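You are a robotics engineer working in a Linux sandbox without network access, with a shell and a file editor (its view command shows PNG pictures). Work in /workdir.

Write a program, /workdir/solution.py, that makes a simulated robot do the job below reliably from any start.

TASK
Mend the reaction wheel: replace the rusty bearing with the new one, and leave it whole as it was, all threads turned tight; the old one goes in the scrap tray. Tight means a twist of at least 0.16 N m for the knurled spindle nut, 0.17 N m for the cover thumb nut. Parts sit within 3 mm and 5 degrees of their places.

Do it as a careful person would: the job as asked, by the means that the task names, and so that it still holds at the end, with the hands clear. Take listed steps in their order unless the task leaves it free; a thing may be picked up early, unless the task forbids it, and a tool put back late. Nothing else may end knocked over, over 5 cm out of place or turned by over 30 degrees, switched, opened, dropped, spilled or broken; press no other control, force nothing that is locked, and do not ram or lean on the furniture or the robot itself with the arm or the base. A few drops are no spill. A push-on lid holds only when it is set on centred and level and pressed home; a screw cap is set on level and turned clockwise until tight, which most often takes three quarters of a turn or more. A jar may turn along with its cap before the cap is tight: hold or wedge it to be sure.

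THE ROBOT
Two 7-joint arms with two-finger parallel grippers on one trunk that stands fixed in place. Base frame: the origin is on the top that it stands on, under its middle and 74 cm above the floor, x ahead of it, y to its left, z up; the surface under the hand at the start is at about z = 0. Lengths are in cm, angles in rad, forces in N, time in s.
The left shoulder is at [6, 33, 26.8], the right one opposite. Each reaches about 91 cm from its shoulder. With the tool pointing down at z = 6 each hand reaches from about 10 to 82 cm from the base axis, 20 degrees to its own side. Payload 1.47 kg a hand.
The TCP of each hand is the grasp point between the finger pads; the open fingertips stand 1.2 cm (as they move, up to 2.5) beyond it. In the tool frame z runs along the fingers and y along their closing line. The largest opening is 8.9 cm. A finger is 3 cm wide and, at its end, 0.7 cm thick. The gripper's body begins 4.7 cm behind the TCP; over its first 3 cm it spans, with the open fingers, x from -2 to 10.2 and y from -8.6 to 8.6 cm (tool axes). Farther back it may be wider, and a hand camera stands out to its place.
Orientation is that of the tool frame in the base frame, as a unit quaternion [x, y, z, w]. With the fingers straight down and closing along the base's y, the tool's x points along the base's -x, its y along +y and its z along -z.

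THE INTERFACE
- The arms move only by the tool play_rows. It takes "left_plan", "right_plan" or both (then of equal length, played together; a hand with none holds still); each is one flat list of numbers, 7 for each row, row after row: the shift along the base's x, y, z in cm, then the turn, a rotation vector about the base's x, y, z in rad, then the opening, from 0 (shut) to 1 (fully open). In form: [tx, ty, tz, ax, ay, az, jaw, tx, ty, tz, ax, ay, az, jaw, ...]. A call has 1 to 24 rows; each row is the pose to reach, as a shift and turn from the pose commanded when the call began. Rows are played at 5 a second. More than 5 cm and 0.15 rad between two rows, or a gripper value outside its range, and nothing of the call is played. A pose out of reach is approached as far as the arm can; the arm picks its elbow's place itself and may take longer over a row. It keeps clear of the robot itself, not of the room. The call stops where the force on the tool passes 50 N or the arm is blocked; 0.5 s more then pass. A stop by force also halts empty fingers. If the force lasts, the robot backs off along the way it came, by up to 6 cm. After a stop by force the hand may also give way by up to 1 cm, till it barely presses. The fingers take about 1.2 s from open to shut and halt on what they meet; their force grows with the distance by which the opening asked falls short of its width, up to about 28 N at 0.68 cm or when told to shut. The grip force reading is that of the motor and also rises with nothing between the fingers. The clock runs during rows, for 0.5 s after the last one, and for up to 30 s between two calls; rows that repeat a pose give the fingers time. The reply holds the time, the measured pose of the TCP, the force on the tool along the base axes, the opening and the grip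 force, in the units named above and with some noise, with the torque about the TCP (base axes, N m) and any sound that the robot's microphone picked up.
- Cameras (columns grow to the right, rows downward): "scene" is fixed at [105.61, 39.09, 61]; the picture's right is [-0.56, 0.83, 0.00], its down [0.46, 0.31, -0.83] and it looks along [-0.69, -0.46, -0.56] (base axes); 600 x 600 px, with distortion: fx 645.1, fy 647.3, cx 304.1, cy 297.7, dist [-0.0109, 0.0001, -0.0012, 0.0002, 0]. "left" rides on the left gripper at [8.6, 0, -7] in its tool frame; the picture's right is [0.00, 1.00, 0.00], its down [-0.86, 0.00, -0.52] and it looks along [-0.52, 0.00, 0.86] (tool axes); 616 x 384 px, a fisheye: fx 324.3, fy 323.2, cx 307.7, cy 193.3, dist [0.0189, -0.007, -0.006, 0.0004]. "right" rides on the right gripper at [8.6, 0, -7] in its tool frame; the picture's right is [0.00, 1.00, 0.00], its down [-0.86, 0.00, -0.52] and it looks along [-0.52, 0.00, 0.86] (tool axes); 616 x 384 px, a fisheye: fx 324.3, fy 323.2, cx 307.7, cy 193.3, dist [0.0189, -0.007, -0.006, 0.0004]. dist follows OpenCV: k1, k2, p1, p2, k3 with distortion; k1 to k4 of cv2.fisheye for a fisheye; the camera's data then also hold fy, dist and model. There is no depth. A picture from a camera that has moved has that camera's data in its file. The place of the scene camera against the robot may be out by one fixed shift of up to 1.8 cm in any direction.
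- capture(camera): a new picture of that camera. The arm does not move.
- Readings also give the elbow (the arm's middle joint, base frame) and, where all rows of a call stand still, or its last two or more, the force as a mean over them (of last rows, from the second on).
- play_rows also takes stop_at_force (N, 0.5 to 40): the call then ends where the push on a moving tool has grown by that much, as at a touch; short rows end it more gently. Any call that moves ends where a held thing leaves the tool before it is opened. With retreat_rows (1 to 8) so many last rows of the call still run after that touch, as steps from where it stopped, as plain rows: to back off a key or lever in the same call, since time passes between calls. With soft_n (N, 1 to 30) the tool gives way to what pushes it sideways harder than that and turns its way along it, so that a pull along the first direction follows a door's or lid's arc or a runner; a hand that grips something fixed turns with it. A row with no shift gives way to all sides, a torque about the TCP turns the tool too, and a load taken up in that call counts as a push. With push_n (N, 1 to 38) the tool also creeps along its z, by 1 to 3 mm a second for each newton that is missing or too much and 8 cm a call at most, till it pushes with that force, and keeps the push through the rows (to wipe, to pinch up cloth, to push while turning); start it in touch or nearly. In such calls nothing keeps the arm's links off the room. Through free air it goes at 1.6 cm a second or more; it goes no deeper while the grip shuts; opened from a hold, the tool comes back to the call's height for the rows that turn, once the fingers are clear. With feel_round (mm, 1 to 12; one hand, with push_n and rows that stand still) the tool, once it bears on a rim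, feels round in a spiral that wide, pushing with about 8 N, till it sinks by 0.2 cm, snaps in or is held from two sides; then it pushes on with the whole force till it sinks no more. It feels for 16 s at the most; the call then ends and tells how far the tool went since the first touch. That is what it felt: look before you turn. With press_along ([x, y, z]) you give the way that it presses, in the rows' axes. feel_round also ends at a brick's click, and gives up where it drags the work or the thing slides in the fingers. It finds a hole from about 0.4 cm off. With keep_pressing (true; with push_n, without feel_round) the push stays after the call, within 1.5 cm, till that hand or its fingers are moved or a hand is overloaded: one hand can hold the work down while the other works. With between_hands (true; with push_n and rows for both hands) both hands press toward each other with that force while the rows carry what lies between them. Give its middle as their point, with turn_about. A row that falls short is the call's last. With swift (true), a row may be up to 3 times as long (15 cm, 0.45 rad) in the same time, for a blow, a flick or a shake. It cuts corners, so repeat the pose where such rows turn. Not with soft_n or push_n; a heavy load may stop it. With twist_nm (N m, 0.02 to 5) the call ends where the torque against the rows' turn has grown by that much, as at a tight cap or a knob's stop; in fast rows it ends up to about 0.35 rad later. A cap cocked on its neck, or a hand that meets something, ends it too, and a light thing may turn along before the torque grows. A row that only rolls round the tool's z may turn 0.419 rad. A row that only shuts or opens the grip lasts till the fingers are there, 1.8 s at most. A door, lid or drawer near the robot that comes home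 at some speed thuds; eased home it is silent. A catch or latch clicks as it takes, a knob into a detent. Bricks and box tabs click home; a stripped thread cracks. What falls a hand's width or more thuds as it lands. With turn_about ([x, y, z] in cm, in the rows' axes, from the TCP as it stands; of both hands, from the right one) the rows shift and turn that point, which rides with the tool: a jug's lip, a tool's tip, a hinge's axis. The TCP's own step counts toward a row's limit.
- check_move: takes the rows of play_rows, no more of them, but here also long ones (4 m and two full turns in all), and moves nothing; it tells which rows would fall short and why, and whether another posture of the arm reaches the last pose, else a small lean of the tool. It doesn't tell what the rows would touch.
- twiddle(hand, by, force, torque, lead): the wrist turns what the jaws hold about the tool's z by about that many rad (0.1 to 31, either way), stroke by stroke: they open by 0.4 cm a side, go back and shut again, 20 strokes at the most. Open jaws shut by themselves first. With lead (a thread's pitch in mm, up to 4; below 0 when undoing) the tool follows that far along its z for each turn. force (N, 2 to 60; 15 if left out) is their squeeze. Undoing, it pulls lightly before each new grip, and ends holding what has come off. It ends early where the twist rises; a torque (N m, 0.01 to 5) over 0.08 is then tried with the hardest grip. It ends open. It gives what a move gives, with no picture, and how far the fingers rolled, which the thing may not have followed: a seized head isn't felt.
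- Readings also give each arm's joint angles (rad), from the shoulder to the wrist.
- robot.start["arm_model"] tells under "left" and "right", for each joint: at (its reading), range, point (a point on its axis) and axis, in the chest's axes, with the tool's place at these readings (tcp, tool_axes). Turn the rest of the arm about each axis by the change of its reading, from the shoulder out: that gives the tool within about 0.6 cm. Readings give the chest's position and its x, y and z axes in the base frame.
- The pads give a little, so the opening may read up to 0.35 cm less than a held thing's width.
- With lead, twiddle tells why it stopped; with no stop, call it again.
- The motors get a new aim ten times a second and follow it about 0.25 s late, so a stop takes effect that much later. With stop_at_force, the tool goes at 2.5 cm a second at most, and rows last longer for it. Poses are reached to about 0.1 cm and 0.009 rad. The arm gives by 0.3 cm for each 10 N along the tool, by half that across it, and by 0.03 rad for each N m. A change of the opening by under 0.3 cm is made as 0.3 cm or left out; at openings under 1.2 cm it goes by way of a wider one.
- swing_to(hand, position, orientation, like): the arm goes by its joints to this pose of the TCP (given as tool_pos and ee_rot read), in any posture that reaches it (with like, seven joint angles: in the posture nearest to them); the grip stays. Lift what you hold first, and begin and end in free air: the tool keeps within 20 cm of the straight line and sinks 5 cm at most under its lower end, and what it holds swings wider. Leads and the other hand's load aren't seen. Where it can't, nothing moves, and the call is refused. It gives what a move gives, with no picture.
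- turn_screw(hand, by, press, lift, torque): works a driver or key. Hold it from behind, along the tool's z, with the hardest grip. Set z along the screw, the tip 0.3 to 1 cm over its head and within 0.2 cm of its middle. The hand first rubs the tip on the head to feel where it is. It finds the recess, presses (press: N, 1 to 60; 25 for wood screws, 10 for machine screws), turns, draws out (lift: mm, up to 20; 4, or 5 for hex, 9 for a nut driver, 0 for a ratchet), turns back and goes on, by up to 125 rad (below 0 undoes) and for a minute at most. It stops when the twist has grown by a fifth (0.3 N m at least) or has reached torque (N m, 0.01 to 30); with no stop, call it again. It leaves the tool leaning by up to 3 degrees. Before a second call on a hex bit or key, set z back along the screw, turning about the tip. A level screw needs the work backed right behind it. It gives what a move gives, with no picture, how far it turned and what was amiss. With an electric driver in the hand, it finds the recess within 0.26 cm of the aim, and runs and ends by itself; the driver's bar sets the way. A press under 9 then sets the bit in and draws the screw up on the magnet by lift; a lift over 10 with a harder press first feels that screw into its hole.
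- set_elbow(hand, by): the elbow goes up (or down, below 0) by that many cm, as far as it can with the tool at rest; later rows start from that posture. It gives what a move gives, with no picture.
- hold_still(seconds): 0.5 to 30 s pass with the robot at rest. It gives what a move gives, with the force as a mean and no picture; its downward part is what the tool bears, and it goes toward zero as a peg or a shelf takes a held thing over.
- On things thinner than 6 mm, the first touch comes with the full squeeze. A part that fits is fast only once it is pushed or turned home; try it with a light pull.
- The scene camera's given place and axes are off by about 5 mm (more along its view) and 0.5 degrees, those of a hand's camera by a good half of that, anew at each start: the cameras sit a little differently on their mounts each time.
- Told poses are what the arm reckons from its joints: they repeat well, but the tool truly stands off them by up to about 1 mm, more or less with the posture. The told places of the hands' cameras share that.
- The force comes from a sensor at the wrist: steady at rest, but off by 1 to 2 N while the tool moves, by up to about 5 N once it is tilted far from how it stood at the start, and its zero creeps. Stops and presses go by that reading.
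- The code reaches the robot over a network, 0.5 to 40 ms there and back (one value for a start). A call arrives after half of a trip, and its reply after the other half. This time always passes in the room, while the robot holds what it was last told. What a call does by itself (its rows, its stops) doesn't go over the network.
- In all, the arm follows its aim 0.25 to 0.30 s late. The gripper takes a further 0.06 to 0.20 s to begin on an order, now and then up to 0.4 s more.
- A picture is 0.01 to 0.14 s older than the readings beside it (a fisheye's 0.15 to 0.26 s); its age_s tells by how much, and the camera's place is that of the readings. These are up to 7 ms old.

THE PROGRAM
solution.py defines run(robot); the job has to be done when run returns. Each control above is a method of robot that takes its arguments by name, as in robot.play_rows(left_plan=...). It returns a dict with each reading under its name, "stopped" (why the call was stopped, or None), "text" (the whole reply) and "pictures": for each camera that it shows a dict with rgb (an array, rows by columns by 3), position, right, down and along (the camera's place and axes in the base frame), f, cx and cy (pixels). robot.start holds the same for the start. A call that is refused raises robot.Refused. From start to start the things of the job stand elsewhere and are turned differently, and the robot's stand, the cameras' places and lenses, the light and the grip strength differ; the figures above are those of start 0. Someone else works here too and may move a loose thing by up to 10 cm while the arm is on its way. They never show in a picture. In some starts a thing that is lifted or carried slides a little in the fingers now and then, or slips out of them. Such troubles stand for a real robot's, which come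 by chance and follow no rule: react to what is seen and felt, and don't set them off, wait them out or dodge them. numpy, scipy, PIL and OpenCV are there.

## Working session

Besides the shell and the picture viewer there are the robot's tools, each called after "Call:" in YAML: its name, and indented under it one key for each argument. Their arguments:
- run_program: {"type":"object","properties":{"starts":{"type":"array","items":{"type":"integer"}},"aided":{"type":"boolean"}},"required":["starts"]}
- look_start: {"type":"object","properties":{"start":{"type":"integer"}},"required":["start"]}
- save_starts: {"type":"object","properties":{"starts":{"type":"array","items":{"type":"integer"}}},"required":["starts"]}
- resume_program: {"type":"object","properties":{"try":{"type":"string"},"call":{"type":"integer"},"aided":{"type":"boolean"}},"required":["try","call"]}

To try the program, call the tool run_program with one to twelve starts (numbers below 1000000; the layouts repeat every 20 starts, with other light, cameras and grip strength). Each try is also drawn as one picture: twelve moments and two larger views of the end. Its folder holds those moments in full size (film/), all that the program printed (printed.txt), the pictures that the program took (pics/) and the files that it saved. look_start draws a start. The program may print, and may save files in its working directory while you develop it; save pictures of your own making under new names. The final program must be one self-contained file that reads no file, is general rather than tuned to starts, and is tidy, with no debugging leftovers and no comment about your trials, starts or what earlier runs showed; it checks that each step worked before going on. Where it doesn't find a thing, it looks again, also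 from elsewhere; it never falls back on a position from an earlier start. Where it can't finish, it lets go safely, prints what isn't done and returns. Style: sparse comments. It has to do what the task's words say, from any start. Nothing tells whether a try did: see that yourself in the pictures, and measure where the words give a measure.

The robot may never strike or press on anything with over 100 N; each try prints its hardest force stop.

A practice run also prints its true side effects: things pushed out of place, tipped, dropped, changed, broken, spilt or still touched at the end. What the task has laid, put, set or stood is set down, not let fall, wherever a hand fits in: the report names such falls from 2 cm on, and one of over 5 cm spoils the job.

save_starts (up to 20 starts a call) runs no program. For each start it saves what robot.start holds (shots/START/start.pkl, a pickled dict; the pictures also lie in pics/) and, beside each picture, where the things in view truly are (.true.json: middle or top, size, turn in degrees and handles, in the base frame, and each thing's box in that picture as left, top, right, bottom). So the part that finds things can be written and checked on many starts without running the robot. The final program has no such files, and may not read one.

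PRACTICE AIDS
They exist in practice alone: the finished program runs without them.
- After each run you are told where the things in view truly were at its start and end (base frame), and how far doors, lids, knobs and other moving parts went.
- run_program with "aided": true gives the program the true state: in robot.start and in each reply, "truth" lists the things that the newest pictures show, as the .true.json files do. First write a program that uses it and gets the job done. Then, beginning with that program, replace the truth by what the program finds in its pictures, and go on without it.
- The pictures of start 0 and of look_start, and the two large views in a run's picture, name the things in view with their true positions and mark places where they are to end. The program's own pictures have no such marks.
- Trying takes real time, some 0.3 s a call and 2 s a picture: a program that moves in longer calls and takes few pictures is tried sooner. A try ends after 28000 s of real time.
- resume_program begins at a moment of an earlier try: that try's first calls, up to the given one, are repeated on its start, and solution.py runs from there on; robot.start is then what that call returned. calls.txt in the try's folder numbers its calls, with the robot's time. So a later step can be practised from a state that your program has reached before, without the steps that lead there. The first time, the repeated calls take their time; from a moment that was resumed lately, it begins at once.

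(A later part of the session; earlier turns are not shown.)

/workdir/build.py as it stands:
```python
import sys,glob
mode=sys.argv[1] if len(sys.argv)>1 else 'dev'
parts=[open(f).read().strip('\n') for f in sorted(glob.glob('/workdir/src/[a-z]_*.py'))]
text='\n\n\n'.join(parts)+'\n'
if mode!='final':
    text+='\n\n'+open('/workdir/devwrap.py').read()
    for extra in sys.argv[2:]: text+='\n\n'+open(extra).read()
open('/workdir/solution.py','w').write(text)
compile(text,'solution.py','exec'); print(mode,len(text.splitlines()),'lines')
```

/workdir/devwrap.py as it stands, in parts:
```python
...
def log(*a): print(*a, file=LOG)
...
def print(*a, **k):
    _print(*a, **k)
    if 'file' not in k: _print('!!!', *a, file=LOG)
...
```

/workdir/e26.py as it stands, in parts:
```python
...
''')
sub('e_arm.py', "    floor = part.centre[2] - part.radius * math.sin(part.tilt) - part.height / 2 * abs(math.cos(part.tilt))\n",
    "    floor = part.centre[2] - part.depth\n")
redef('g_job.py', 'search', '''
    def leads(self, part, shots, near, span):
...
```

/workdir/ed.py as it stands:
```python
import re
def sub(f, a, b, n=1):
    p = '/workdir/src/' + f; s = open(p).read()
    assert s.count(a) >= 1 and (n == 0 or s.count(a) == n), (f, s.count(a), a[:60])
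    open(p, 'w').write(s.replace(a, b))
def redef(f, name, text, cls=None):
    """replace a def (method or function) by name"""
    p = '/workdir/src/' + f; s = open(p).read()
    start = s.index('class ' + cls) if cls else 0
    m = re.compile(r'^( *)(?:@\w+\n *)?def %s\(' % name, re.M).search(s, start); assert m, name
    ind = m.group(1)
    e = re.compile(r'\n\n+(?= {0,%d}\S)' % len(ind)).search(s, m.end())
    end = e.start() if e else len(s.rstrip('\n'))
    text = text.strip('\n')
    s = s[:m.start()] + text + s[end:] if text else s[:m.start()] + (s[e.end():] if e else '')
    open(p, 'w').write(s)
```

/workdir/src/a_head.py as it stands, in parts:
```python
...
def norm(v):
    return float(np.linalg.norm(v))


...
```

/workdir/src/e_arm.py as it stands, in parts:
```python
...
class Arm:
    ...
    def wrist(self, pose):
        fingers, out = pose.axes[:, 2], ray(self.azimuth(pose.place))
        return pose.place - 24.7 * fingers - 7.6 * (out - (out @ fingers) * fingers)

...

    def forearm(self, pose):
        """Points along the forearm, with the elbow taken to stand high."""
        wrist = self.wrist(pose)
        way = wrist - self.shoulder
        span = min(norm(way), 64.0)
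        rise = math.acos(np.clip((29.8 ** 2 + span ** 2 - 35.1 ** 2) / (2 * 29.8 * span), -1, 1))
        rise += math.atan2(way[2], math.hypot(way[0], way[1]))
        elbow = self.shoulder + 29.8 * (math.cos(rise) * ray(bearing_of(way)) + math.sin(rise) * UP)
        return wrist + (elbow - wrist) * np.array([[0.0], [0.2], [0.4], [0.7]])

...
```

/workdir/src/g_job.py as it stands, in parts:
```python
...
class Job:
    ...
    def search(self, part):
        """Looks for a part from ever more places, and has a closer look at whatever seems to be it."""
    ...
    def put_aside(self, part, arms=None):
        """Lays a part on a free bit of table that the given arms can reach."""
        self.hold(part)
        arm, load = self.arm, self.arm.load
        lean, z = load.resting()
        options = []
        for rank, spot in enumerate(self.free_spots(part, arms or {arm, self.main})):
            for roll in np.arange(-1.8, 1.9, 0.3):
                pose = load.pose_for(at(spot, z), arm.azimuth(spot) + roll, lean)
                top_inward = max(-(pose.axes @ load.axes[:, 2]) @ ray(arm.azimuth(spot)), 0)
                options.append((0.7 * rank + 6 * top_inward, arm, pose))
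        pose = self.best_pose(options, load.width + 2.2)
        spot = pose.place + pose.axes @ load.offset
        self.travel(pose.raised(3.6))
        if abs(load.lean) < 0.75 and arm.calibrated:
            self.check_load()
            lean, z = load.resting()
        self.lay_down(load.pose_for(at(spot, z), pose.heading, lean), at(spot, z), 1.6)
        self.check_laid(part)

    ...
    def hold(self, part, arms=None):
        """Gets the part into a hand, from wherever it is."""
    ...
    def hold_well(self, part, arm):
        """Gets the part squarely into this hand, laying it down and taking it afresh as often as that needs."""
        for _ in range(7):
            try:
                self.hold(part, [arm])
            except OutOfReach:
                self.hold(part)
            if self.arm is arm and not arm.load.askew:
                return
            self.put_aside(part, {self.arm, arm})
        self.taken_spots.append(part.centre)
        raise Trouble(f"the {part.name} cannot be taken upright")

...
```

```bash
cd /workdir && for s in 304 305 313; do echo == $s; grep -nE "DROP|FAILED|survey|fallen|!!! no way|not found" runs/040_start$s/log.txt | cut -c1-190 | awk '{k=$0; sub(/^[0-9]+: */,"",k); print k}' | awk '/DROP/{buf=""} {buf=buf "\n" $0} /survey/{print} /FAILED/{print buf; buf=""}' | head -30; done
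```

```text
== 304
1 1 l sweep<survey 3  [47.64 41.65 35.97] h-3.14 l0.003 F[-0.1 -0.1 0.0] T[0.01 -0.01 0.00] w8.88 j2.68 e55   
1 1 r sweep<survey 3  [46.27 -0.09 35.99] h3.14 l0.000 F[0.1 -0.2 0.1] T[0.03 0.02 0.00] w8.88 j-2.43 e54   
2 4 l sweep<survey 10  [32.74 24.73 35.96] h2.00 l0.004 F[0.1 0.1 0.0] T[-0.01 0.02 0.00] w8.88 j1.77 e48   
2 4 r sweep<survey 10  [32.72 -24.73 35.98] h2.60 l0.000 F[0.4 -0.2 0.1] T[0.04 0.07 0.00] w8.88 j-2.31 e53   
3 5 l pause<sweep<survey hold  [32.74 24.73 35.95] h2.00 l0.004 F[-0.1 0.0 0.1] T[-0.02 0.00 0.00] w8.88 j1.77 e48   
5 6 l pause<sweep<survey hold  [32.74 24.73 35.95] h2.00 l0.004 F[-0.0 0.0 0.1] T[0.00 0.00 0.00] w8.88 j1.77 e48   
7 7 l sweep<survey 5  [32.75 24.75 35.99] h0.47 l0.002 F[-0.1 -0.2 -0.1] T[0.03 -0.01 0.00] w8.88 j0.50 e52   
7 7 r sweep<survey 5  [32.76 -24.69 36.03] h1.07 l0.002 F[0.2 -0.2 0.2] T[0.03 0.04 0.01] w8.88 j-0.99 e52   
8 8 l pause<sweep<survey hold  [32.74 24.74 36.00] h0.47 l0.002 F[-0.1 -0.2 0.1] T[0.03 -0.03 0.00] w8.88 j0.50 e52   
10 9 l pause<sweep<survey hold  [32.74 24.74 36.00] h0.47 l0.002 F[-0.0 -0.1 0.0] T[0.01 0.01 0.00] w8.88 j0.50 e52   
12 11 l sweep<survey 5  [32.73 24.75 35.92] h-1.07 l0.002 F[0.1 -0.1 0.0] T[0.01 0.02 0.00] w8.88 j-0.82 e53   
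12 11 r sweep<survey 5  [32.76 -24.71 36.00] h-0.48 l0.003 F[0.3 -0.3 0.6] T[0.05 0.05 0.00] w8.88 j0.29 e49   
13 12 l pause<sweep<survey hold  [32.73 24.75 35.93] h-1.07 l0.002 F[0.0 -0.1 0.0] T[0.03 0.01 0.00] w8.88 j-0.82 e53   
15 13 l pause<sweep<survey hold  [32.73 24.75 35.93] h-1.07 l0.002 F[-0.0 -0.1 0.0] T[0.01 -0.03 0.00] w8.88 j-0.82 e53   
17 14 l sweep<survey 5  [32.75 24.75 36.04] h-2.60 l0.004 F[0.0 -0.1 0.3] T[0.01 0.00 0.00] w8.88 j-2.15 e52   
17 14 r sweep<survey 5  [32.76 -24.69 36.01] h-2.00 l0.004 F[0.1 -0.5 0.3] T[0.07 0.01 0.00] w8.88 j1.51 e44   
18 16 l pause<sweep<survey hold  [32.75 24.73 36.01] h-2.60 l0.003 F[-0.1 -0.0 0.1] T[0.00 0.00 0.00] w8.88 j-2.15 e52   
20 16 l pause<sweep<survey hold  [32.75 24.73 36.01] h-2.60 l0.003 F[-0.0 -0.0 0.1] T[0.00 0.00 0.00] w8.88 j-2.15 e52   
22 22 r survey 10  [28.90 -52.37 37.98] h-0.70 l0.004 F[0.3 -0.1 0.3] T[0.02 0.06 0.01] w8.88 j-0.10 e53   
24 24 l travel<views_over<survey 7  [29.51 13.47 33.96] h-2.89 l0.003 F[0.1 -0.2 -0.1] T[-0.01 -0.01 0.00] w8.88 j-2.17 e54   
25 25 l pause<views_over<survey hold  [29.51 13.48 33.98] h-2.89 l0.003 F[-0.0 -0.0 0.3] T[0.02 -0.03 0.00] w8.88 j-2.17 e54   
28 27 l travel<views_over<survey 7  [29.50 13.46 34.02] h-1.44 l0.004 F[-0.1 -0.1 0.1] T[0.00 -0.02 0.00] w8.88 j-0.87 e53   
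29 28 l pause<views_over<survey hold  [29.50 13.46 34.01] h-1.44 l0.006 F[-0.2 0.0 0.1] T[-0.01 -0.04 0.00] w8.88 j-0.88 e53   
32 30 l travel<views_over<survey 7  [29.49 13.50 33.98] h0.06 l0.004 F[-0.1 -0.1 0.1] T[-0.01 -0.02 0.00] w8.88 j0.43 e52   
33 31 l pause<views_over<survey hold  [29.49 13.49 33.97] h0.06 l0.004 F[-0.1 0.0 0.1] T[0.03 0.01 0.00] w8.88 j0.43 e52   
36 33 l travel<views_over<survey 7  [29.52 13.48 34.01] h1.51 l0.003 F[-0.3 0.0 0.1] T[0.00 -0.01 0.00] w8.88 j1.65 e49   
37 34 l pause<views_over<survey hold  [29.52 13.49 34.01] h1.51 l0.003 F[-0.1 0.1 0.1] T[0.01 -0.02 0.00] w8.88 j1.65 e49   
survey tray [16.81 -7.56  0.  ] new [35.81 26.14  0.  ] leaflet (array([44.77,  9.42,  0.  ]), np.float64(-0.8253981633974482)) merits [np.float64(13.4), np.float64(12.52)]

DROP thumb nut off row 0 at [14.94 -14.75 7.74] from wheel 32.0
== 305
1 1 l sweep<survey 1  [36.41 39.01 35.98] h3.14 l0.002 F[-0.2 0.3 -0.1] T[-0.05 -0.03 0.00] w8.89 j2.76 e53   
1 1 r sweep<survey 1  [39.07 2.32 36.10] h3.14 l0.004 F[-0.1 -0.1 0.0] T[0.01 -0.01 0.01] w8.89 j-2.32 e56   
2 3 l sweep<survey 10  [32.72 24.77 35.98] h2.00 l0.004 F[-0.1 0.3 -0.1] T[-0.04 0.00 0.00] w8.89 j2.04 e52   
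2 3 r sweep<survey 10  [32.72 -24.75 36.02] h2.60 l0.006 F[-0.3 0.0 0.3] T[0.00 -0.04 0.00] w8.89 j-2.21 e52   
3 4 l pause<sweep<survey hold  [32.74 24.79 35.98] h2.00 l0.004 F[-0.1 0.4 0.1] T[-0.04 -0.01 0.00] w8.89 j2.04 e52   
5 5 l pause<sweep<survey hold  [32.74 24.79 35.98] h2.00 l0.004 F[-0.1 0.4 0.1] T[-0.06 -0.01 0.00] w8.89 j2.04 e52   
7 7 l sweep<survey 5  [32.72 24.76 36.00] h0.47 l0.004 F[0.0 0.4 0.1] T[-0.06 0.01 0.00] w8.89 j0.72 e52   
7 7 r sweep<survey 5  [32.76 -24.70 35.99] h1.07 l0.000 F[-0.3 -0.2 0.0] T[0.02 -0.04 0.01] w8.89 j-0.87 e53   
8 8 l pause<sweep<survey hold  [32.72 24.76 36.01] h0.47 l0.004 F[0.0 0.4 0.2] T[-0.05 0.00 0.00] w8.89 j0.72 e52   
10 9 l pause<sweep<survey hold  [32.72 24.76 36.01] h0.47 l0.004 F[0.0 0.4 0.2] T[-0.06 0.01 0.00] w8.89 j0.72 e52   
12 11 l sweep<survey 5  [32.74 24.81 35.99] h-1.07 l0.002 F[-0.3 0.3 0.0] T[-0.05 -0.04 0.00] w8.89 j-0.62 e52   
12 11 r sweep<survey 5  [32.77 -24.73 35.96] h-0.47 l0.002 F[0.0 0.0 -0.6] T[-0.02 0.01 0.00] w8.89 j0.44 e51   
13 12 l pause<sweep<survey hold  [32.73 24.80 35.99] h-1.07 l0.002 F[-0.2 0.3 0.1] T[-0.04 -0.02 0.00] w8.89 j-0.62 e52   
15 13 l pause<sweep<survey hold  [32.73 24.80 35.99] h-1.07 l0.002 F[-0.2 0.3 0.1] T[-0.07 -0.03 0.00] w8.89 j-0.62 e52   
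17 14 l sweep<survey 5  [32.72 24.78 35.97] h-2.60 l0.004 F[0.0 0.0 -0.1] T[0.00 0.01 0.00] w8.89 j-1.91 e50   
17 14 r sweep<survey 5  [32.75 -24.71 36.03] h-2.00 l0.002 F[-0.1 0.0 0.1] T[-0.01 -0.02 0.01] w8.89 j1.69 e47   
18 16 l pause<sweep<survey hold  [32.70 24.77 35.96] h-2.60 l0.004 F[-0.0 0.0 -0.1] T[-0.01 0.00 0.00] w8.89 j-1.90 e50   
20 17 l pause<sweep<survey hold  [32.70 24.77 35.97] h-2.60 l0.004 F[-0.0 0.0 -0.1] T[0.03 -0.01 0.00] w8.89 j-1.90 e50   
22 22 r survey 10  [28.91 -52.39 38.00] h-0.69 l0.006 F[-0.1 0.1 0.2] T[-0.01 -0.01 0.01] w8.89 j0.02 e54   
24 24 l travel<views_over<survey 7  [26.46 15.25 33.97] h-2.92 l0.002 F[0.1 0.4 0.3] T[-0.08 -0.02 0.01] w8.89 j-1.94 e51   
25 25 l pause<views_over<survey hold  [26.46 15.25 33.99] h-2.92 l0.002 F[-0.2 0.6 0.6] T[-0.10 -0.04 0.01] w8.89 j-1.94 e51   
28 27 l travel<views_over<survey 7  [26.46 15.23 33.98] h-1.46 l0.002 F[-0.1 0.2 0.2] T[-0.04 0.00 0.00] w8.89 j-0.70 e52   
29 28 l pause<views_over<survey hold  [26.47 15.23 33.99] h-1.47 l0.002 F[-0.0 0.3 0.1] T[-0.05 0.00 0.00] w8.89 j-0.70 e52   
32 30 l travel<views_over<survey 7  [26.47 15.22 33.94] h0.04 l0.006 F[-0.2 0.1 0.1] T[-0.03 -0.03 0.00] w8.89 j0.57 e52   
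33 31 l pause<views_over<survey hold  [26.48 15.22 33.93] h0.03 l0.006 F[-0.3 0.2 -0.0] T[-0.04 -0.05 0.00] w8.89 j0.57 e52   
36 33 l travel<views_over<survey 7  [26.47 15.25 34.01] h1.48 l0.004 F[-0.1 0.2 0.1] T[-0.05 -0.05 -0.01] w8.89 j1.79 e50   
37 34 l pause<views_over<survey hold  [26.47 15.25 34.00] h1.48 l0.006 F[-0.1 0.4 0.1] T[-0.07 -0.02 -0.01] w8.89 j1.79 e50   
survey tray [ 23.47 -18.17   0.  ] new [36.67 18.93  0.  ] leaflet (array([44.58, 21.82,  0.  ]), np.float64(-0.05999999999999994)) merits [np.float64(12.79), np.float64(12.52)]

DROP thumb nut off row 0 at [21.22 25.77 8.86] from wheel 11.5
== 313
1 1 l sweep<survey 2  [46.41 47.22 35.98] h3.14 l0.000 F[-0.2 0.1 0.1] T[-0.02 -0.04 0.01] w8.89 j2.62 e55   
1 1 r sweep<survey 2  [46.18 3.44 35.91] h3.14 l0.000 F[-0.1 0.0 -0.5] T[0.01 -0.01 0.00] w8.89 j-2.38 e54   
2 4 l sweep<survey 10  [32.80 24.75 35.97] h2.00 l0.002 F[0.0 0.3 0.1] T[-0.05 0.00 0.01] w8.89 j1.78 e49   
2 4 r sweep<survey 10  [32.77 -24.75 36.14] h2.60 l0.000 F[0.2 0.0 0.1] T[0.01 0.02 0.01] w8.89 j-2.27 e53   
3 5 l pause<sweep<survey hold  [32.80 24.75 35.97] h2.00 l0.002 F[-0.0 0.3 0.1] T[-0.05 -0.01 0.01] w8.89 j1.78 e49   
5 6 l pause<sweep<survey hold  [32.80 24.75 35.97] h2.00 l0.002 F[-0.0 0.3 0.1] T[-0.06 0.00 0.01] w8.89 j1.78 e49   
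7 9 l sweep<survey 5  [32.81 24.73 36.00] h0.47 l0.004 F[-0.2 0.0 -0.2] T[-0.01 -0.03 0.00] w8.89 j0.51 e52   
7 9 r sweep<survey 5  [32.75 -24.72 35.97] h1.07 l0.002 F[0.1 0.0 0.0] T[0.01 0.02 0.00] w8.89 j-0.93 e52   
8 10 l pause<sweep<survey hold  [32.81 24.73 36.00] h0.47 l0.004 F[-0.2 0.0 -0.1] T[-0.01 -0.04 0.00] w8.89 j0.51 e52   
10 11 l pause<sweep<survey hold  [32.81 24.73 36.00] h0.47 l0.004 F[-0.2 -0.0 -0.1] T[-0.02 -0.04 0.00] w8.89 j0.51 e52   
12 12 l sweep<survey 5  [32.81 24.75 36.02] h-1.07 l0.003 F[0.0 0.0 0.0] T[0.01 0.00 -0.01] w8.89 j-0.81 e53   
12 12 r sweep<survey 5  [32.73 -24.70 36.00] h-0.47 l0.003 F[0.0 -0.2 0.1] T[0.04 0.00 0.00] w8.89 j0.37 e50   
13 13 l pause<sweep<survey hold  [32.81 24.74 36.01] h-1.07 l0.002 F[-0.2 0.0 -0.0] T[-0.01 -0.03 0.00] w8.89 j-0.81 e53   
15 14 l pause<sweep<survey hold  [32.81 24.74 36.01] h-1.07 l0.002 F[-0.2 0.0 -0.1] T[-0.01 -0.04 0.00] w8.89 j-0.81 e53   
17 16 l sweep<survey 5  [32.79 24.74 35.99] h-2.60 l0.003 F[-0.2 0.0 0.0] T[-0.02 -0.03 -0.01] w8.89 j-2.15 e52   
17 16 r sweep<survey 5  [32.71 -24.70 35.97] h-2.01 l0.002 F[0.1 -0.1 0.1] T[0.03 0.01 0.00] w8.89 j1.61 e46   
18 17 l pause<sweep<survey hold  [32.79 24.72 35.99] h-2.60 l0.004 F[-0.2 0.1 -0.1] T[-0.04 -0.05 -0.01] w8.89 j-2.15 e52   
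20 18 l pause<sweep<survey hold  [32.79 24.72 35.99] h-2.60 l0.004 F[-0.2 0.1 -0.1] T[-0.03 -0.02 -0.01] w8.89 j-2.15 e52   
22 23 r survey 10  [28.90 -52.38 38.00] h-0.70 l0.002 F[0.0 0.0 0.1] T[0.01 0.01 -0.01] w8.89 j-0.04 e54   
24 25 l travel<views_over<survey 8  [22.27 13.51 33.97] h-3.08 l0.002 F[0.2 -0.1 0.0] T[-0.02 0.00 0.01] w8.89 j-2.22 e51   
25 26 l pause<views_over<survey hold  [22.28 13.51 33.98] h-3.08 l0.002 F[-0.0 0.1 0.2] T[-0.04 0.01 0.01] w8.89 j-2.22 e51   
28 28 l travel<views_over<survey 7  [22.27 13.50 34.00] h-1.63 l0.003 F[-0.3 0.2 -0.1] T[-0.06 -0.07 -0.01] w8.89 j-1.01 e50   
29 29 l pause<views_over<survey hold  [22.28 13.50 34.00] h-1.63 l0.003 F[-0.3 0.2 -0.0] T[-0.05 -0.04 -0.01] w8.89 j-1.01 e50   
32 31 l travel<views_over<survey 7  [22.29 13.50 34.01] h-0.13 l0.000 F[-0.0 0.2 -0.2] T[-0.06 0.00 0.00] w8.89 j0.19 e47   
33 32 l pause<views_over<survey hold  [22.29 13.50 34.00] h-0.13 l0.000 F[0.0 0.3 -0.1] T[-0.06 0.00 0.00] w8.89 j0.19 e47   
37 35 l travel<views_over<survey 7  [22.27 13.45 33.99] h1.33 l0.004 F[-0.3 0.1 -0.1] T[-0.06 -0.04 0.01] w8.89 j1.68 e47   
38 36 l pause<views_over<survey hold  [22.27 13.46 33.98] h1.32 l0.004 F[-0.2 0.2 -0.1] T[-0.04 -0.03 0.01] w8.89 j1.67 e47   
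survey tray [  9.69 -17.24   0.  ] new [29.59 21.56  0.  ] leaflet (array([39.58,  5.02,  0.  ]), np.float64(-0.999762754875771)) merits [np.float64(12.47), np.float64(12.14)]

DROP spindle nut off row 0 at [21.65 -11.38 8.98] from wheel 25.0
```

```bash
cd /workdir && cat > fl.py <<'EOF'
import sys,re
run=sys.argv[1]; N=int(sys.argv[2])
for s in sys.argv[3:]:
    buf=[];n=0
    print('==',s)
    for l in open(f'/workdir/runs/{run}_start{s}/log.txt'):
        if l[0].isdigit(): n=int(l.split()[0]); continue
        if 'DROP' in l: buf=[]
        if re.search('DROP|fallen|!!!|sight',l): buf.append('%d %s'%(n,l.strip()[:130]))
        if 'FAILED' in l or 'giving up' in l: print('\n'.join(buf[:N])); buf=[]
EOF
python3 fl.py 040 9 304 305 313
```

```text
== 304
183 DROP thumb nut off row 0 at [14.94 -14.75 7.74] from wheel 32.0
246 fallen thumb nut shot 27 n 1 span 16 NONE err [7.44 -13.85 -0.20] yaw 99.0 tilt 90 BAD
246 sight thumb nut shot 27 span 16 NONE err [7.44 -13.85 -0.20] yaw 99.0 tilt 90 BAD
335 sight thumb nut shot 30 span 0.4 NONE err [-9.60 -9.56 0.00] yaw -135.0 tilt 0 BAD
335 fallen thumb nut shot 30 n 3 span 45 at [7.27 -0.78 1.15] tilt 56 sup 0.41 err [-0.23 0.12 -0.05] yaw 99.0 tilt 90
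348 fallen thumb nut shot 33 n 3 span 2.36 at [7.56 -0.89 1.18] tilt 90 sup 0.47 err [0.06 0.01 -0.02] yaw 99.0 tilt 90
348 !!! no way to get the hand there
362 fallen thumb nut shot 36 n 3 span 16 at [7.60 -0.86 1.18] tilt 90 sup 0.37 err [0.10 0.04 -0.02] yaw 99.0 tilt 90
374 fallen thumb nut shot 39 n 3 span 2.36 at [7.57 -0.91 1.18] tilt 90 sup 0.44 err [0.07 -0.01 -0.02] yaw 99.0 tilt 90
852 DROP spindle nut off row 0 at [25.87 20.17 8.80] from wheel 7.5
868 sight spindle nut shot 116 span 0.4 NONE truth -
868 fallen spindle nut shot 116 n 3 span 16 NONE truth -
868 sight spindle nut shot 116 span 16 NONE truth -
880 fallen spindle nut shot 119 n 3 span 2.42 NONE truth -
880 sight spindle nut shot 119 span 3 NONE truth -
892 fallen spindle nut shot 122 n 3 span 2.42 NONE truth -
892 sight spindle nut shot 122 span 3 NONE truth -
904 sight spindle nut shot 125 span 0.4 NONE truth -
== 305
102 DROP thumb nut off row 0 at [21.22 25.77 8.86] from wheel 11.5
118 fallen thumb nut shot 18 n 3 span 16 at [15.54 25.68 1.00] tilt 180 sup 0.55 err [-0.16 -0.12 0.00] yaw -73.0 tilt 180
130 fallen thumb nut shot 21 n 3 span 2.36 at [15.59 25.72 1.00] tilt 180 sup 0.51 err [-0.11 -0.08 0.00] yaw -73.0 tilt 180
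149 !!! no way to get the hand there
162 fallen thumb nut shot 24 n 3 span 16 at [15.54 25.71 1.00] tilt 180 sup 0.55 err [-0.16 -0.09 0.00] yaw -73.0 tilt 180
174 fallen thumb nut shot 27 n 3 span 2.36 at [15.59 25.72 1.00] tilt 180 sup 0.55 err [-0.11 -0.08 0.00] yaw -73.0 tilt 180
193 !!! no way to get the hand there
206 fallen thumb nut shot 30 n 3 span 16 at [15.56 25.71 1.00] tilt 180 sup 0.52 err [-0.14 -0.09 0.00] yaw -73.0 tilt 180
218 fallen thumb nut shot 33 n 3 span 2.36 at [15.56 25.74 1.00] tilt 180 sup 0.56 err [-0.14 -0.06 0.00] yaw -73.0 tilt 180
== 313
1024 DROP spindle nut off row 0 at [21.65 -11.38 8.98] from wheel 25.0
1040 fallen spindle nut shot 115 n 3 span 16 NONE truth -
1040 sight spindle nut shot 115 span 16 NONE truth -
1052 fallen spindle nut shot 118 n 3 span 2.42 NONE truth -
1052 sight spindle nut shot 118 span 3 NONE truth -
1064 fallen spindle nut shot 121 n 3 span 2.42 NONE truth -
1064 sight spindle nut shot 121 span 3 NONE truth -
1076 sight spindle nut shot 124 span 0.4 NONE truth -
1076 fallen spindle nut shot 124 n 3 span 28 NONE truth -
```

```bash
cd /workdir && for s in 302 301 306; do echo == $s; grep -B4 -E "^!!! the left arm" runs/040_start$s/log.txt | cut -c1-260; done; grep -h "END" runs/040_*/log.txt
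```

```text
== 302
768 1064 l lift<pick_up<hold_well<take<dr 2  [56.35 14.12 6.31] h-0.36 l0.500 F[-2.7 -0.7 -0.4] T[0.10 -0.39 -0.11] w3.15 j0.14 e41   
769 check can_follow<reachable<best_pose left hand would fall short: row 7, 8 (row 7: the arm would meet the other arm; short by 3.5 cm and 0.244 rad; another posture of the arm reaches the last pose)
772 1070 l travel<put_aside<hold_well<tak 24  [36.79 -13.45 6.19] h-2.55 l0.719 F[-0.9 -1.5 1.3] T[0.28 -0.28 -0.07] w3.15 j-1.72 e40   
773 1072 l travel<put_aside<hold_well<tak 9  [34.85 -16.10 6.41] h-2.79 l0.834 F[-5.0 -2.7 -1.1] T[0.27 -0.44 -0.08] w3.15 j-1.86 e36 STOP stopped in row 4 (left hand): the arm was blocked (forearm o  {'the left forearm leant on something, up to 51 N': '', 'ha
!!! the left arm met something
== 301
   check_load True shot 75 [-0.32 0.00 2.99] lean 0.352 err [-0.00 -0.02 -0.04] yaw -179.0 tilt 180
527 760 l lay_down<put_aside<hold_well<t 1  [31.42 43.31 6.48] h0.39 l0.356 F[0.2 0.8 -0.6] T[-0.09 0.05 -0.01] w3.17 j0.55 e54   
528 762 l feel_to<lay_down<put_aside<hol 7 stop_=5 [31.35 43.31 3.59] h0.39 l0.355 F[0.3 0.9 -0.5] T[-0.13 0.08 -0.03] w3.17 j0.65 e56   
529 764 l feel_to<lay_down<put_aside<hol 12 stop_=3.5 [31.35 43.34 3.29] h0.39 l0.355 F[0.4 0.7 -0.5] T[-0.11 0.09 -0.02] w3.17 j0.58 e56  REACH 
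!!! the left arm fell short
== 306
844 1226 l settle<come_down<drag_clear<pl 3  [27.78 -22.66 6.76] h-2.39 l0.347 F[-0.2 0.4 -0.6] T[-0.04 -0.04 -0.01] w3.75 j-0.88 e44   
845 1228 l feel_to<come_down<drag_clear<p 9 stop_=7 [27.76 -22.73 3.01] h-2.39 l0.348 F[-0.5 0.6 -0.7] T[-0.07 -0.09 -0.02] w3.75 j-0.85 e43   
846 1230 l drag_clear<plan_grip<pick_up<h 2  [27.74 -22.72 2.99] h-2.39 l0.348 F[-0.5 0.9 -0.5] T[-0.09 -0.08 -0.04] w2.75 j-0.85 e43   
847 1232 l drag_clear<plan_grip<pick_up<h 10 stop_=10 [24.43 -22.64 2.98] h-2.39 l0.348 F[-0.4 0.5 -0.2] T[-0.06 -0.09 -0.02] w2.75 j-0.79 e44  REACH 
!!! the left arm fell short
END calls 793 real 951 cpu 112
END calls 1053 real 1447 cpu 290
END calls 1222 real 1432 cpu 216
END calls 834 real 1004 cpu 127
END calls 1168 real 1593 cpu 348
END calls 942 real 1095 cpu 183
END calls 1031 real 1274 cpu 171
END calls 1371 real 1688 cpu 354
```

```bash
cd /workdir && grep -E "^1(3[0-9]|4[0-9]) " runs/040_start305/log.txt | cut -c1-230 | head -12; python3 - <<'EOF'
import re
for s,k in ((302,1),(313,0)):
    n=0;c=-1
    print('==',s)
    for l in open(f'/workdir/runs/040_start{s}/log.txt'):
        if l[0].isdigit(): n=int(l.split()[0]); continue
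        if 'DROP' in l: c+=1
        if c==k and re.search('DROP|fallen|!!!|check_load|laid',l): print(n,l.strip()[:125])
EOF
```

```text
130 178 l pause<views_over<look_closely< hold  [21.41 23.09 9.97] h-2.35 l0.004 F[-0.3 0.8 -0.1] T[-0.11 -0.05 0.00] w8.86 j-1.61 e46   
132 check can_follow<reachable<best_pose left hand would fall short: row 6 (row 6: the arm would meet the robot's body; short by 6.7 cm and 0.0 rad; no clear posture reaches the last pose from here; it does with the tool turned by
133 check can_follow<reachable<best_pose left hand would fall short: row 3 (row 3: the arm would meet the robot's body; short by 7.0 cm and 0.0 rad; no clear posture reaches the last pose from here; it does with the tool turned by
134 check can_follow<reachable<best_pose left hand would fall short: row 6, 7 (row 6: the arm would meet the robot's body; short by 0.7 cm and 0.384 rad; no clear posture reaches the last pose from here)
135 check can_follow<reachable<best_pose left hand would fall short: row 3 (row 3: the arm would meet the robot's body; short by 7.0 cm and 0.0 rad; no clear posture reaches the last pose from here; it does with the tool turned by
136 check can_follow<reachable<best_pose left hand would fall short: row 6 (row 6: the arm would meet the robot's body; short by 6.7 cm and 0.0 rad; no clear posture reaches the last pose from here; it does with the tool turned by
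137 check can_follow<reachable<best_pose left hand would fall short: row 6, 7 (row 6: the arm would meet the robot's body; short by 0.7 cm and 0.384 rad; no clear posture reaches the last pose from here)
138 check can_follow<reachable<best_pose left hand would fall short: row 6 (row 6: the arm would meet the robot's body; short by 6.7 cm and 0.0 rad; no clear posture reaches the last pose from here; it does with the tool turned by
139 check can_follow<reachable<best_pose left hand would fall short: row 3 (row 3: the arm would meet the robot's body; short by 7.0 cm and 0.0 rad; no clear posture reaches the last pose from here; it does with the tool turned by
140 check can_follow<reachable<best_pose left hand would fall short: row 6, 7 (row 6: the arm would meet the robot's body; short by 0.7 cm and 0.384 rad; no clear posture reaches the last pose from here)
141 check can_follow<reachable<best_pose left hand would fall short: row 3 (row 3: the arm would meet the robot's body; short by 7.0 cm and 0.0 rad; no clear posture reaches the last pose from here; it does with the tool turned by
142 check can_follow<reachable<best_pose left hand would fall short: row 6 (row 6: the arm would meet the robot's body; short by 6.7 cm and 0.0 rad; no clear posture reaches the last pose from here; it does with the tool turned by
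== 302
149 DROP thumb nut off row 0 at [31.68 16.50 7.87] from wheel 24.0
165 fallen thumb nut shot 26 n 3 span 16 at [36.72 14.50 1.00] tilt 180 sup 0.59 err [0.02 -0.10 0.00] yaw -45.0 tilt 180
177 fallen thumb nut shot 29 n 3 span 2.36 at [36.68 14.51 1.00] tilt 180 sup 0.60 err [-0.02 -0.09 0.00] yaw -45.0 tilt 180
209 fallen thumb nut shot 32 n 3 span 2.36 at [44.22 -17.83 1.18] tilt 90 sup 0.55 err [-0.08 -0.13 -0.02] yaw 17.0 tilt 90
209 laid thumb nut  tilt 90 err [-0.08 -0.13 -0.02] yaw 17.0 tilt 90
237 fallen thumb nut shot 35 n 3 span 2.36 at [44.26 -17.39 1.18] tilt 90 sup 0.57 err [-0.04 -0.19 -0.02] yaw 8.0 tilt 90
237 laid thumb nut  tilt 90 err [-0.04 -0.19 -0.02] yaw 8.0 tilt 90
266 fallen thumb nut shot 38 n 3 span 2.36 at [44.24 -17.40 1.18] tilt 90 sup 0.57 err [-0.06 -0.10 -0.02] yaw 7.0 tilt 90
266 laid thumb nut  tilt 90 err [-0.06 -0.10 -0.02] yaw 7.0 tilt 90
296 fallen thumb nut shot 41 n 3 span 2.36 at [44.25 -17.40 1.18] tilt 90 sup 0.56 err [-0.05 -0.10 -0.02] yaw 8.0 tilt 90
296 laid thumb nut  tilt 90 err [-0.05 -0.10 -0.02] yaw 8.0 tilt 90
325 fallen thumb nut shot 44 n 3 span 2.36 at [44.24 -17.40 1.18] tilt 90 sup 0.60 err [-0.06 -0.10 -0.02] yaw 8.0 tilt 90
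325 laid thumb nut  tilt 90 err [-0.06 -0.10 -0.02] yaw 8.0 tilt 90
354 fallen thumb nut shot 47 n 3 span 2.36 at [44.23 -17.31 1.18] tilt 90 sup 0.58 err [-0.07 -0.11 -0.02] yaw 8.0 tilt 90
354 laid thumb nut  tilt 90 err [-0.07 -0.11 -0.02] yaw 8.0 tilt 90
383 fallen thumb nut shot 50 n 3 span 2.36 at [44.25 -17.38 1.18] tilt 90 sup 0.57 err [-0.05 -0.18 -0.02] yaw 8.0 tilt 90
383 laid thumb nut  tilt 90 err [-0.05 -0.18 -0.02] yaw 8.0 tilt 90
383 !!! the thumb nut cannot be taken upright
414 fallen thumb nut shot 53 n 3 span 2.36 at [27.18 -3.60 1.18] tilt 90 sup 0.52 err [-0.02 -0.10 -0.02] yaw 39.0 tilt 90
414 laid thumb nut  tilt 90 err [-0.02 -0.10 -0.02] yaw 39.0 tilt 90
435 laid thumb nut  tilt 0 err [-0.00 -0.19 -0.00] yaw 162.0 tilt 0
447 !!! XX ok thumb nut 298
451 check_load True shot 56 [-0.01 0.00 2.93] lean 0.000 err [-0.04 -0.17 -0.01] yaw 161.0 tilt 1
458 laid thumb nut  tilt 0 err [0.01 -0.17 -0.00] yaw 161.0 tilt 0
== 313
87 DROP thumb nut off row 0 at [1.43 -13.56 8.27] from wheel 34.3
250 fallen thumb nut shot 18 n 3 span 45 at [5.64 -12.44 1.00] tilt 0 sup 0.57 err [-0.16 -0.04 0.00] yaw -15.0 tilt 180
266 fallen thumb nut shot 21 n 3 span 2.36 at [5.79 -12.45 1.00] tilt 180 sup 0.51 err [-0.01 -0.05 0.00] yaw -15.0 tilt 180
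294 fallen thumb nut shot 24 n 3 span 2.36 at [38.38 20.48 1.00] tilt 0 sup 0.49 err [-0.02 -0.02 0.00] yaw 21.0 tilt 180
294 laid thumb nut  tilt 0 err [-0.02 -0.02 0.00] yaw 21.0 tilt 180
313 fallen thumb nut shot 28 n 3 span 16 at [38.46 20.53 1.00] tilt 0 sup 0.51 err [0.06 0.03 0.00] yaw 21.0 tilt 180
325 fallen thumb nut shot 31 n 3 span 2.36 at [38.42 20.48 1.00] tilt 0 sup 0.49 err [0.02 -0.02 0.00] yaw 21.0 tilt 180
344 fallen thumb nut shot 35 n 3 span 16 at [38.45 20.52 1.00] tilt 0 sup 0.52 err [0.05 0.02 0.00] yaw 21.0 tilt 180
356 fallen thumb nut shot 38 n 3 span 2.36 at [38.36 20.47 1.00] tilt 180 sup 0.48 err [-0.04 -0.03 0.00] yaw 21.0 tilt 180
387 fallen thumb nut shot 41 n 3 span 2.36 at [38.37 19.72 1.18] tilt 90 sup 0.42 err [0.07 -0.08 -0.02] yaw -16.0 tilt 90
387 laid thumb nut  tilt 90 err [0.07 -0.08 -0.02] yaw -16.0 tilt 90
408 laid thumb nut  tilt 0 err [-0.07 0.00 -0.00] yaw 29.0 tilt 0
422 !!! XX ok thumb nut 335
```

```bash
cd /workdir && grep -A14 "== 773" runs/040_start302/texts.txt | cut -c1-600; sed -n '/^76[0-9] /p;/^77[0-9] /p' runs/040_start302/log.txt | cut -c1-200; grep -E "^52[0-9] |^53[0-3] " runs/040_start301/log.txt | cut -c1-160; grep -A3 -E "== 529" runs/040_start301/texts.txt | cut -c1-700
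```

```text
== 773 ('play_rows', (), 'stopped in row 4 (left ha')
time_s: 1071.7
left_tool_pos: [34.85, -16.1, 6.41]
left_ee_rot: [-0.162, 0.9, -0.074, -0.398]
left_wrist_force: [-5.0, -2.7, -1.1]
left_wrist_torque: [0.27, -0.44, -0.08]
left_grip_width: 3.15
left_gripper_force: 27.9
left_joint angles: [0.073, 1.15, 1.023, 1.489, -0.138, 1.19, -1.859]
left_elbow: [33.49, 26.4, 36.2]
right_tool_pos: [28.91, -52.37, 38.05]
right_ee_rot: [0.939, -0.343, 0.002, 0.001]
right_wrist_force: [-0.1, 0.0, 0.7]
right_wrist_torque: [0.01, -0.01, 0.01]
right_grip_width: 8.85
762 1053 l travel<pick_up<hold_well<take< 24  [44.46 -3.78 14.94] h-0.76 l0.499 F[-2.2 0.2 0.2] T[-0.02 -0.32 -0.11] w8.88 j0.18 e44   
763 1056 l travel<pick_up<hold_well<take< 12  [56.38 14.18 9.92] h-0.36 l0.500 F[-1.9 -0.7 0.2] T[0.08 -0.36 -0.09] w8.88 j0.14 e42   
764 1058 l set_opening<open_hand<pick_up< 1  [56.38 14.18 9.93] h-0.36 l0.500 F[-2.1 -0.6 0.6] T[0.09 -0.35 -0.09] w3.88 j0.14 e42   
765 1059 l settle<come_down<pick_up<hold_ 3  [56.35 14.16 6.78] h-0.36 l0.499 F[-2.2 -0.7 0.5] T[0.08 -0.35 -0.09] w3.88 j0.14 e41   
766 1061 l feel_to<come_down<pick_up<hold 9 stop_=7 [56.38 14.09 2.98] h-0.36 l0.500 F[-2.3 -1.3 1.7] T[0.10 -0.33 -0.08] w3.85 j0.15 e40   
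767 1063 l close_on<pick_up<hold_well<tak 2  [56.32 14.17 2.94] h-0.36 l0.500 F[-2.1 -0.9 1.1] T[0.09 -0.36 -0.10] w3.15 j0.14 e40   
768 1064 l lift<pick_up<hold_well<take<dr 2  [56.35 14.12 6.31] h-0.36 l0.500 F[-2.7 -0.7 -0.4] T[0.10 -0.39 -0.11] w3.15 j0.14 e41   
769 check can_follow<reachable<best_pose left hand would fall short: row 7, 8 (row 7: the arm would meet the other arm; short by 3.5 cm and 0.244 rad; another posture of the arm reaches the last pose)
772 1070 l travel<put_aside<hold_well<tak 24  [36.79 -13.45 6.19] h-2.55 l0.719 F[-0.9 -1.5 1.3] T[0.28 -0.28 -0.07] w3.15 j-1.72 e40   
773 1072 l travel<put_aside<hold_well<tak 9  [34.85 -16.10 6.41] h-2.79 l0.834 F[-5.0 -2.7 -1.1] T[0.27 -0.44 -0.08] w3.15 j-1.86 e36 STOP stopped in row 4 (left hand): the arm was blocked (forearm o 
774 1072 l back_off<drops 1  [35.24 -16.09 6.60] h-2.79 l0.825 F[-1.9 -1.7 1.3] T[0.26 -0.40 -0.09] w3.15 j-1.86 e36   {'hardest press of base, trunk or arm so far': '50 N'}
775 1076 l feel_to<back_off<drops 17 stop_=14 [35.24 -16.06 13.16] h-2.79 l0.825 F[-1.8 -1.6 1.2] T[0.24 -0.39 -0.10] w3.15 j-1.81 e39   {'hardest press of base, trunk or arm so far': '50 N'}
777 1079 l travel<straighten<back_off<dro 9  [35.23 -16.08 13.14] h-2.78 l0.016 F[0.3 -0.1 -0.8] T[0.03 -0.01 0.01] w3.15 j-1.40 e49   {'hardest press of base, trunk or arm so far': '50 N'}
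778 check can_follow<reachable<best_pose left hand would fall short: row 6 (row 6: the arm would meet the other arm; short by 0.2 cm and 0.105 rad; another posture of the arm reaches the last pose)
520 754 l close_on<pick_up<hold_well<tak 2  [43.26 19.82 2.92] h-0.64 l0.352 F[0.1 0.5 0.1] T[-0.07 0.06 -0.02] w3.17 j-1.54 e54   
521 754 l lift<pick_up<hold_well<take<dr 2  [43.23 19.79 6.25] h-0.64 l0.351 F[0.0 0.7 -0.7] T[-0.08 0.04 -0.03] w3.17 j-0.92 e56   
524 758 l travel<put_aside<hold_well<tak 14  [31.41 43.32 6.49] h0.39 l0.356 F[0.2 0.8 -0.5] T[-0.10 0.06 -0.03] w3.17 j0.55 e54   
525 759 l pause<check_load<put_aside<hol hold  [31.41 43.31 6.48] h0.39 l0.356 F[0.2 0.8 -0.6] T[-0.12 0.06 -0.02] w3.17 j0.55 e54   
527 760 l lay_down<put_aside<hold_well<t 1  [31.42 43.31 6.48] h0.39 l0.356 F[0.2 0.8 -0.6] T[-0.09 0.05 -0.01] w3.17 j0.55 e54   
528 762 l feel_to<lay_down<put_aside<hol 7 stop_=5 [31.35 43.31 3.59] h0.39 l0.355 F[0.3 0.9 -0.5] T[-0.13 0.08 -0.03] w3.17 j0.65 e56   
529 764 l feel_to<lay_down<put_aside<hol 12 stop_=3.5 [31.35 43.34 3.29] h0.39 l0.355 F[0.4 0.7 -0.5] T[-0.11 0.09 -0.02] w3.17 j0.58 e56  REACH 
530 764 l back_off<drops 1  [31.35 43.34 3.29] h0.39 l0.355 F[0.3 0.7 -0.5] T[-0.11 0.07 -0.02] w3.17 j0.58 e56   
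531 770 l feel_to<back_off<drops 24 stop_=14 [31.37 43.33 12.58] h0.39 l0.358 F[0.4 0.7 -0.6] T[-0.10 0.07 -0.01] w3.17 j0.48 e47   
532 770 l feel_to<back_off<drops 1 stop_=14 [31.36 43.32 12.97] h0.39 l0.358 F[0.3 0.8 -0.8] T[-0.11 0.06 -0.03] w3.17 j0.47 e46   
```

```bash
cd /workdir && grep -A26 "== 773" runs/040_start302/texts.txt | tail -12 | cut -c1-500; grep -h "leant\|hardest press" runs/03[5-9]_*/log.txt runs/040_*/log.txt | grep -v "^[0-9]* [0-9]* . pause" | grep leant | cut -c1-60,150-330 | head; grep -c leant runs/03[5-9]_*/log.txt runs/040_*/log.txt | grep -v ":0"
```

```text
right_gripper_force: 0.0
right_joint angles: [-1.105, -0.613, 0.265, 2.126, 0.152, 1.607, -0.182]
right_elbow: [1.49, -21.01, 53.7]
left joints allow a turn about the tool's z of: [1.571, -5.411]
the left forearm leant on something, up to 51 N
chest position: [0.0, -0.01, 26.79]
chest axes: [[1.0, -0.0002, -0.0001], [0.0002, 1.0, 0.0], [0.0001, 0.0, 1.0]]
hardest press of base, trunk or arm so far: 50 N
stops so far: 1
stopped in row 4 (left hand): the arm was blocked (forearm on something outside); the commanded pose is now the measured one
== 784 ('play_rows', ('stop_at_force',), 'stopped in row 6 (left ha')
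time_s: 1086.5
773 1072 l travel<put_aside<hold_well<tak 9  [34.85 -16.10 6 row 4 (left hand): the arm was blocked (forearm o  {'the left forearm leant on something, up to 51 N': '', 'hardest press of base, trunk or arm so far': '50 N'}
runs/040_start302/log.txt:1
```

```bash
cd /workdir && ls runs/040_start302/ runs/040_start302/film | head -40; sed -n '/class Leaflet/,/^def /p' src/c_survey.py
```

```text
runs/040_start302/:
calls.txt
film
film.png
log.txt
pics
printed.txt
shots.pkl
solution.py
state_1145.pkl
state_1205.pkl
state_153.pkl
state_447.pkl
state_459.pkl
state_495.pkl
state_54.pkl
state_621.pkl
state_633.pkl
state_651.pkl
state_695.pkl
state_804.pkl
state_816.pkl
state_839.pkl
state_873.pkl
state_88.pkl
state_974.pkl
texts.txt

runs/040_start302/film:
00_0s.png
01_52s.png
02_103s.png
03_180s.png
04_283s.png
05_393s.png
06_601s.png
07_790s.png
08_972s.png
09_1202s.png
10_1407s.png
class Leaflet:
    """The leaflet on its easel; `foot` is the middle of its front edge and `back` the way it leans."""

    WIDTH, DEPTH, HEIGHT, LEAN = 42.0, 19.6, 26.5, PI / 6
    # Darkness of the print along some lines, by their distance up the sheet; one digit per cm.
    PRINT = {23.5: "00235541000000111100000000000000000000000",
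             21.0: "14788888753444655544202455541000014442000",
             18.5: "00012456302333333333333444444223322332333",
             16.0: "00000000002444434444200000000012223333222",
             13.0: "24100011223510001267200000000011111111111",
             9.5: "00112221000032000000014432222116775446772",
             7.0: "01443334321132221232157887887426632222573",
             4.5: "12344444311234444441100011122126875456773",
             2.2: "11111111111111111111111111111111111111111"}

    def __init__(self, foot, back):
        self.foot, self.back = foot, back

    def distance(self, points):
        deep, side, z = np.moveaxis((points - self.foot) @ about_z(self.back), -1, 0)
        front = z * math.sin(self.LEAN) - deep * math.cos(self.LEAN)
        profile = np.maximum(np.maximum(front, z - self.HEIGHT), deep - self.DEPTH)
        return beyond(profile, np.abs(side) - self.WIDTH / 2)

    def hides(self, eye, points):
        """Which points are seen only through the sheet or lie on the easel's foot."""
        frame = about_z(self.back)
        eye, points = (eye - self.foot) @ frame, (points - self.foot) @ frame
        facing = np.array([-math.cos(self.LEAN), 0, math.sin(self.LEAN)])
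        share = (eye @ facing) / ((eye - points) @ facing + 1e-9)
        hit = eye + (points - eye) * share[..., None]
        through = (share > 0) & (share < 1) & (np.abs(hit[..., 1]) < self.WIDTH / 2) & (hit[..., 2] < self.HEIGHT)
        return through | ((np.abs(points[..., 1]) < self.WIDTH / 2) & (np.abs(points[..., 0] - self.DEPTH / 2) < self.DEPTH / 2))

    @classmethod
    def match(cls, shots, centre, back, depths, span):
        """Best likeness to the print, and its foot, among sheets that lean one way."""
        ink = -np.array([[float(c) for c in line] for line in cls.PRINT.values()], np.float32)
        across = np.arange(-span - 20, span + 21)
        depth, up, side = np.meshgrid(depths, list(cls.PRINT), across, indexing="ij")
        points = centre + np.stack([depth + up * math.sin(cls.LEAN), -side, up * math.cos(cls.LEAN)], -1) @ about_z(back).T
        facing = about_z(back) @ (-math.cos(cls.LEAN), 0, math.sin(cls.LEAN))
        shift = np.arange(len(across))[:, None] - np.arange(2 * span + 1)
        inside = ((shift >= 0) & (shift < ink.shape[1])) * np.ones((len(ink), 1, 1), np.float32)
        slid = (ink[:, np.clip(shift, 0, ink.shape[1] - 1)] * inside).reshape(-1, 2 * span + 1)
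        inside = inside.reshape(slid.shape)
        total, weight = 0.0, 0.6 * ink.size
        for shot in shots:
            tone, seen = tones(shot, points)
            sight = shot.eye - points
            seen = (seen & (sight @ facing > 0.25 * np.linalg.norm(sight, axis=-1))).reshape(len(depths), -1) * 1.0
            grey = tone.mean(-1).reshape(seen.shape) * seen
            count, greys, inks = seen @ inside + 1e-6, grey @ inside, seen @ slid
            spread = ((grey * grey) @ inside - greys ** 2 / count + 0.01 * count) * (seen @ slid ** 2 - inks ** 2 / count + count)
            total = total + (grey @ slid - greys * inks / count) / np.sqrt(spread) * count
            weight = weight + count
        score = total / weight
        i, j = np.unravel_index(score.argmax(), score.shape)
        return float(score[i, j]), centre + about_z(back) @ (depths[i], span - j, 0), back

    @classmethod
    def spot(cls, shots, centre, backs):
        _, foot, back = max((cls.match(shots, centre, b, np.arange(6, 33, 1.5), 22) for b in backs), key=lambda m: m[0])
        score, foot, back = max((cls.match(shots, foot, back + b, np.arange(-2, 2.1, 0.5), 3)
                                 for b in np.arange(-0.1, 0.11, 0.02)), key=lambda m: m[0])
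        return cls(foot, back) if score > 0.3 else None


def bare_table(shots, patch, centre):
```

```bash
cd /workdir && cat > e27.py <<'EOF'
from ed import *
sub('e_arm.py', '''    def forearm(self, pose):''', '''    def stretch(self, pose):
        """How far the wrist lies outside the span in which the arm moves freely."""
        return max(abs(norm(self.wrist(pose) - self.shoulder) - 35) - 19, 0)

    def forearm(self, pose):''')
sub('g_job.py', "options.append((0.7 * rank + 6 * top_inward, arm, pose))", "options.append((0.7 * (rank + arm.stretch(pose)) + 6 * top_inward, arm, pose))")
sub('g_job.py', '''        for _ in range(7):
            try:
                self.hold(part, [arm])''', '''        for attempt in range(7):
            try:
                self.hold(part, [arm])''')
sub('g_job.py', '''            self.put_aside(part, {self.arm, arm})
        self.taken_spots.append(part.centre)
''', '''            if attempt > 1:
                self.taken_spots.append(part.centre)
            self.put_aside(part, {self.arm, arm})
''')
EOF
python3 e27.py && python3 build.py dev x_drop.py && awk 'length>125' src/*.py | wc -l; awk 'length>130' src/*.py
```

```text
dev 2326 lines
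13
        upper, lower = (tones(shot, (centres + (part.waist - part.height / 2 + by) * ups)[:, None] + arc)[0] for by in (0.4, -0.4))
        return 10.3 < norm(wrist) < 62.5 and norm(wrist[:2]) > 7.5 and wrist @ ray(self.azimuth(pose.place)) > 4 and clear_of_other
            ends.append(next((h for h in tries if arm.can_follow([middle] + middle.toward(middle.rolled_to(h + spare), swing=0.3))),
```

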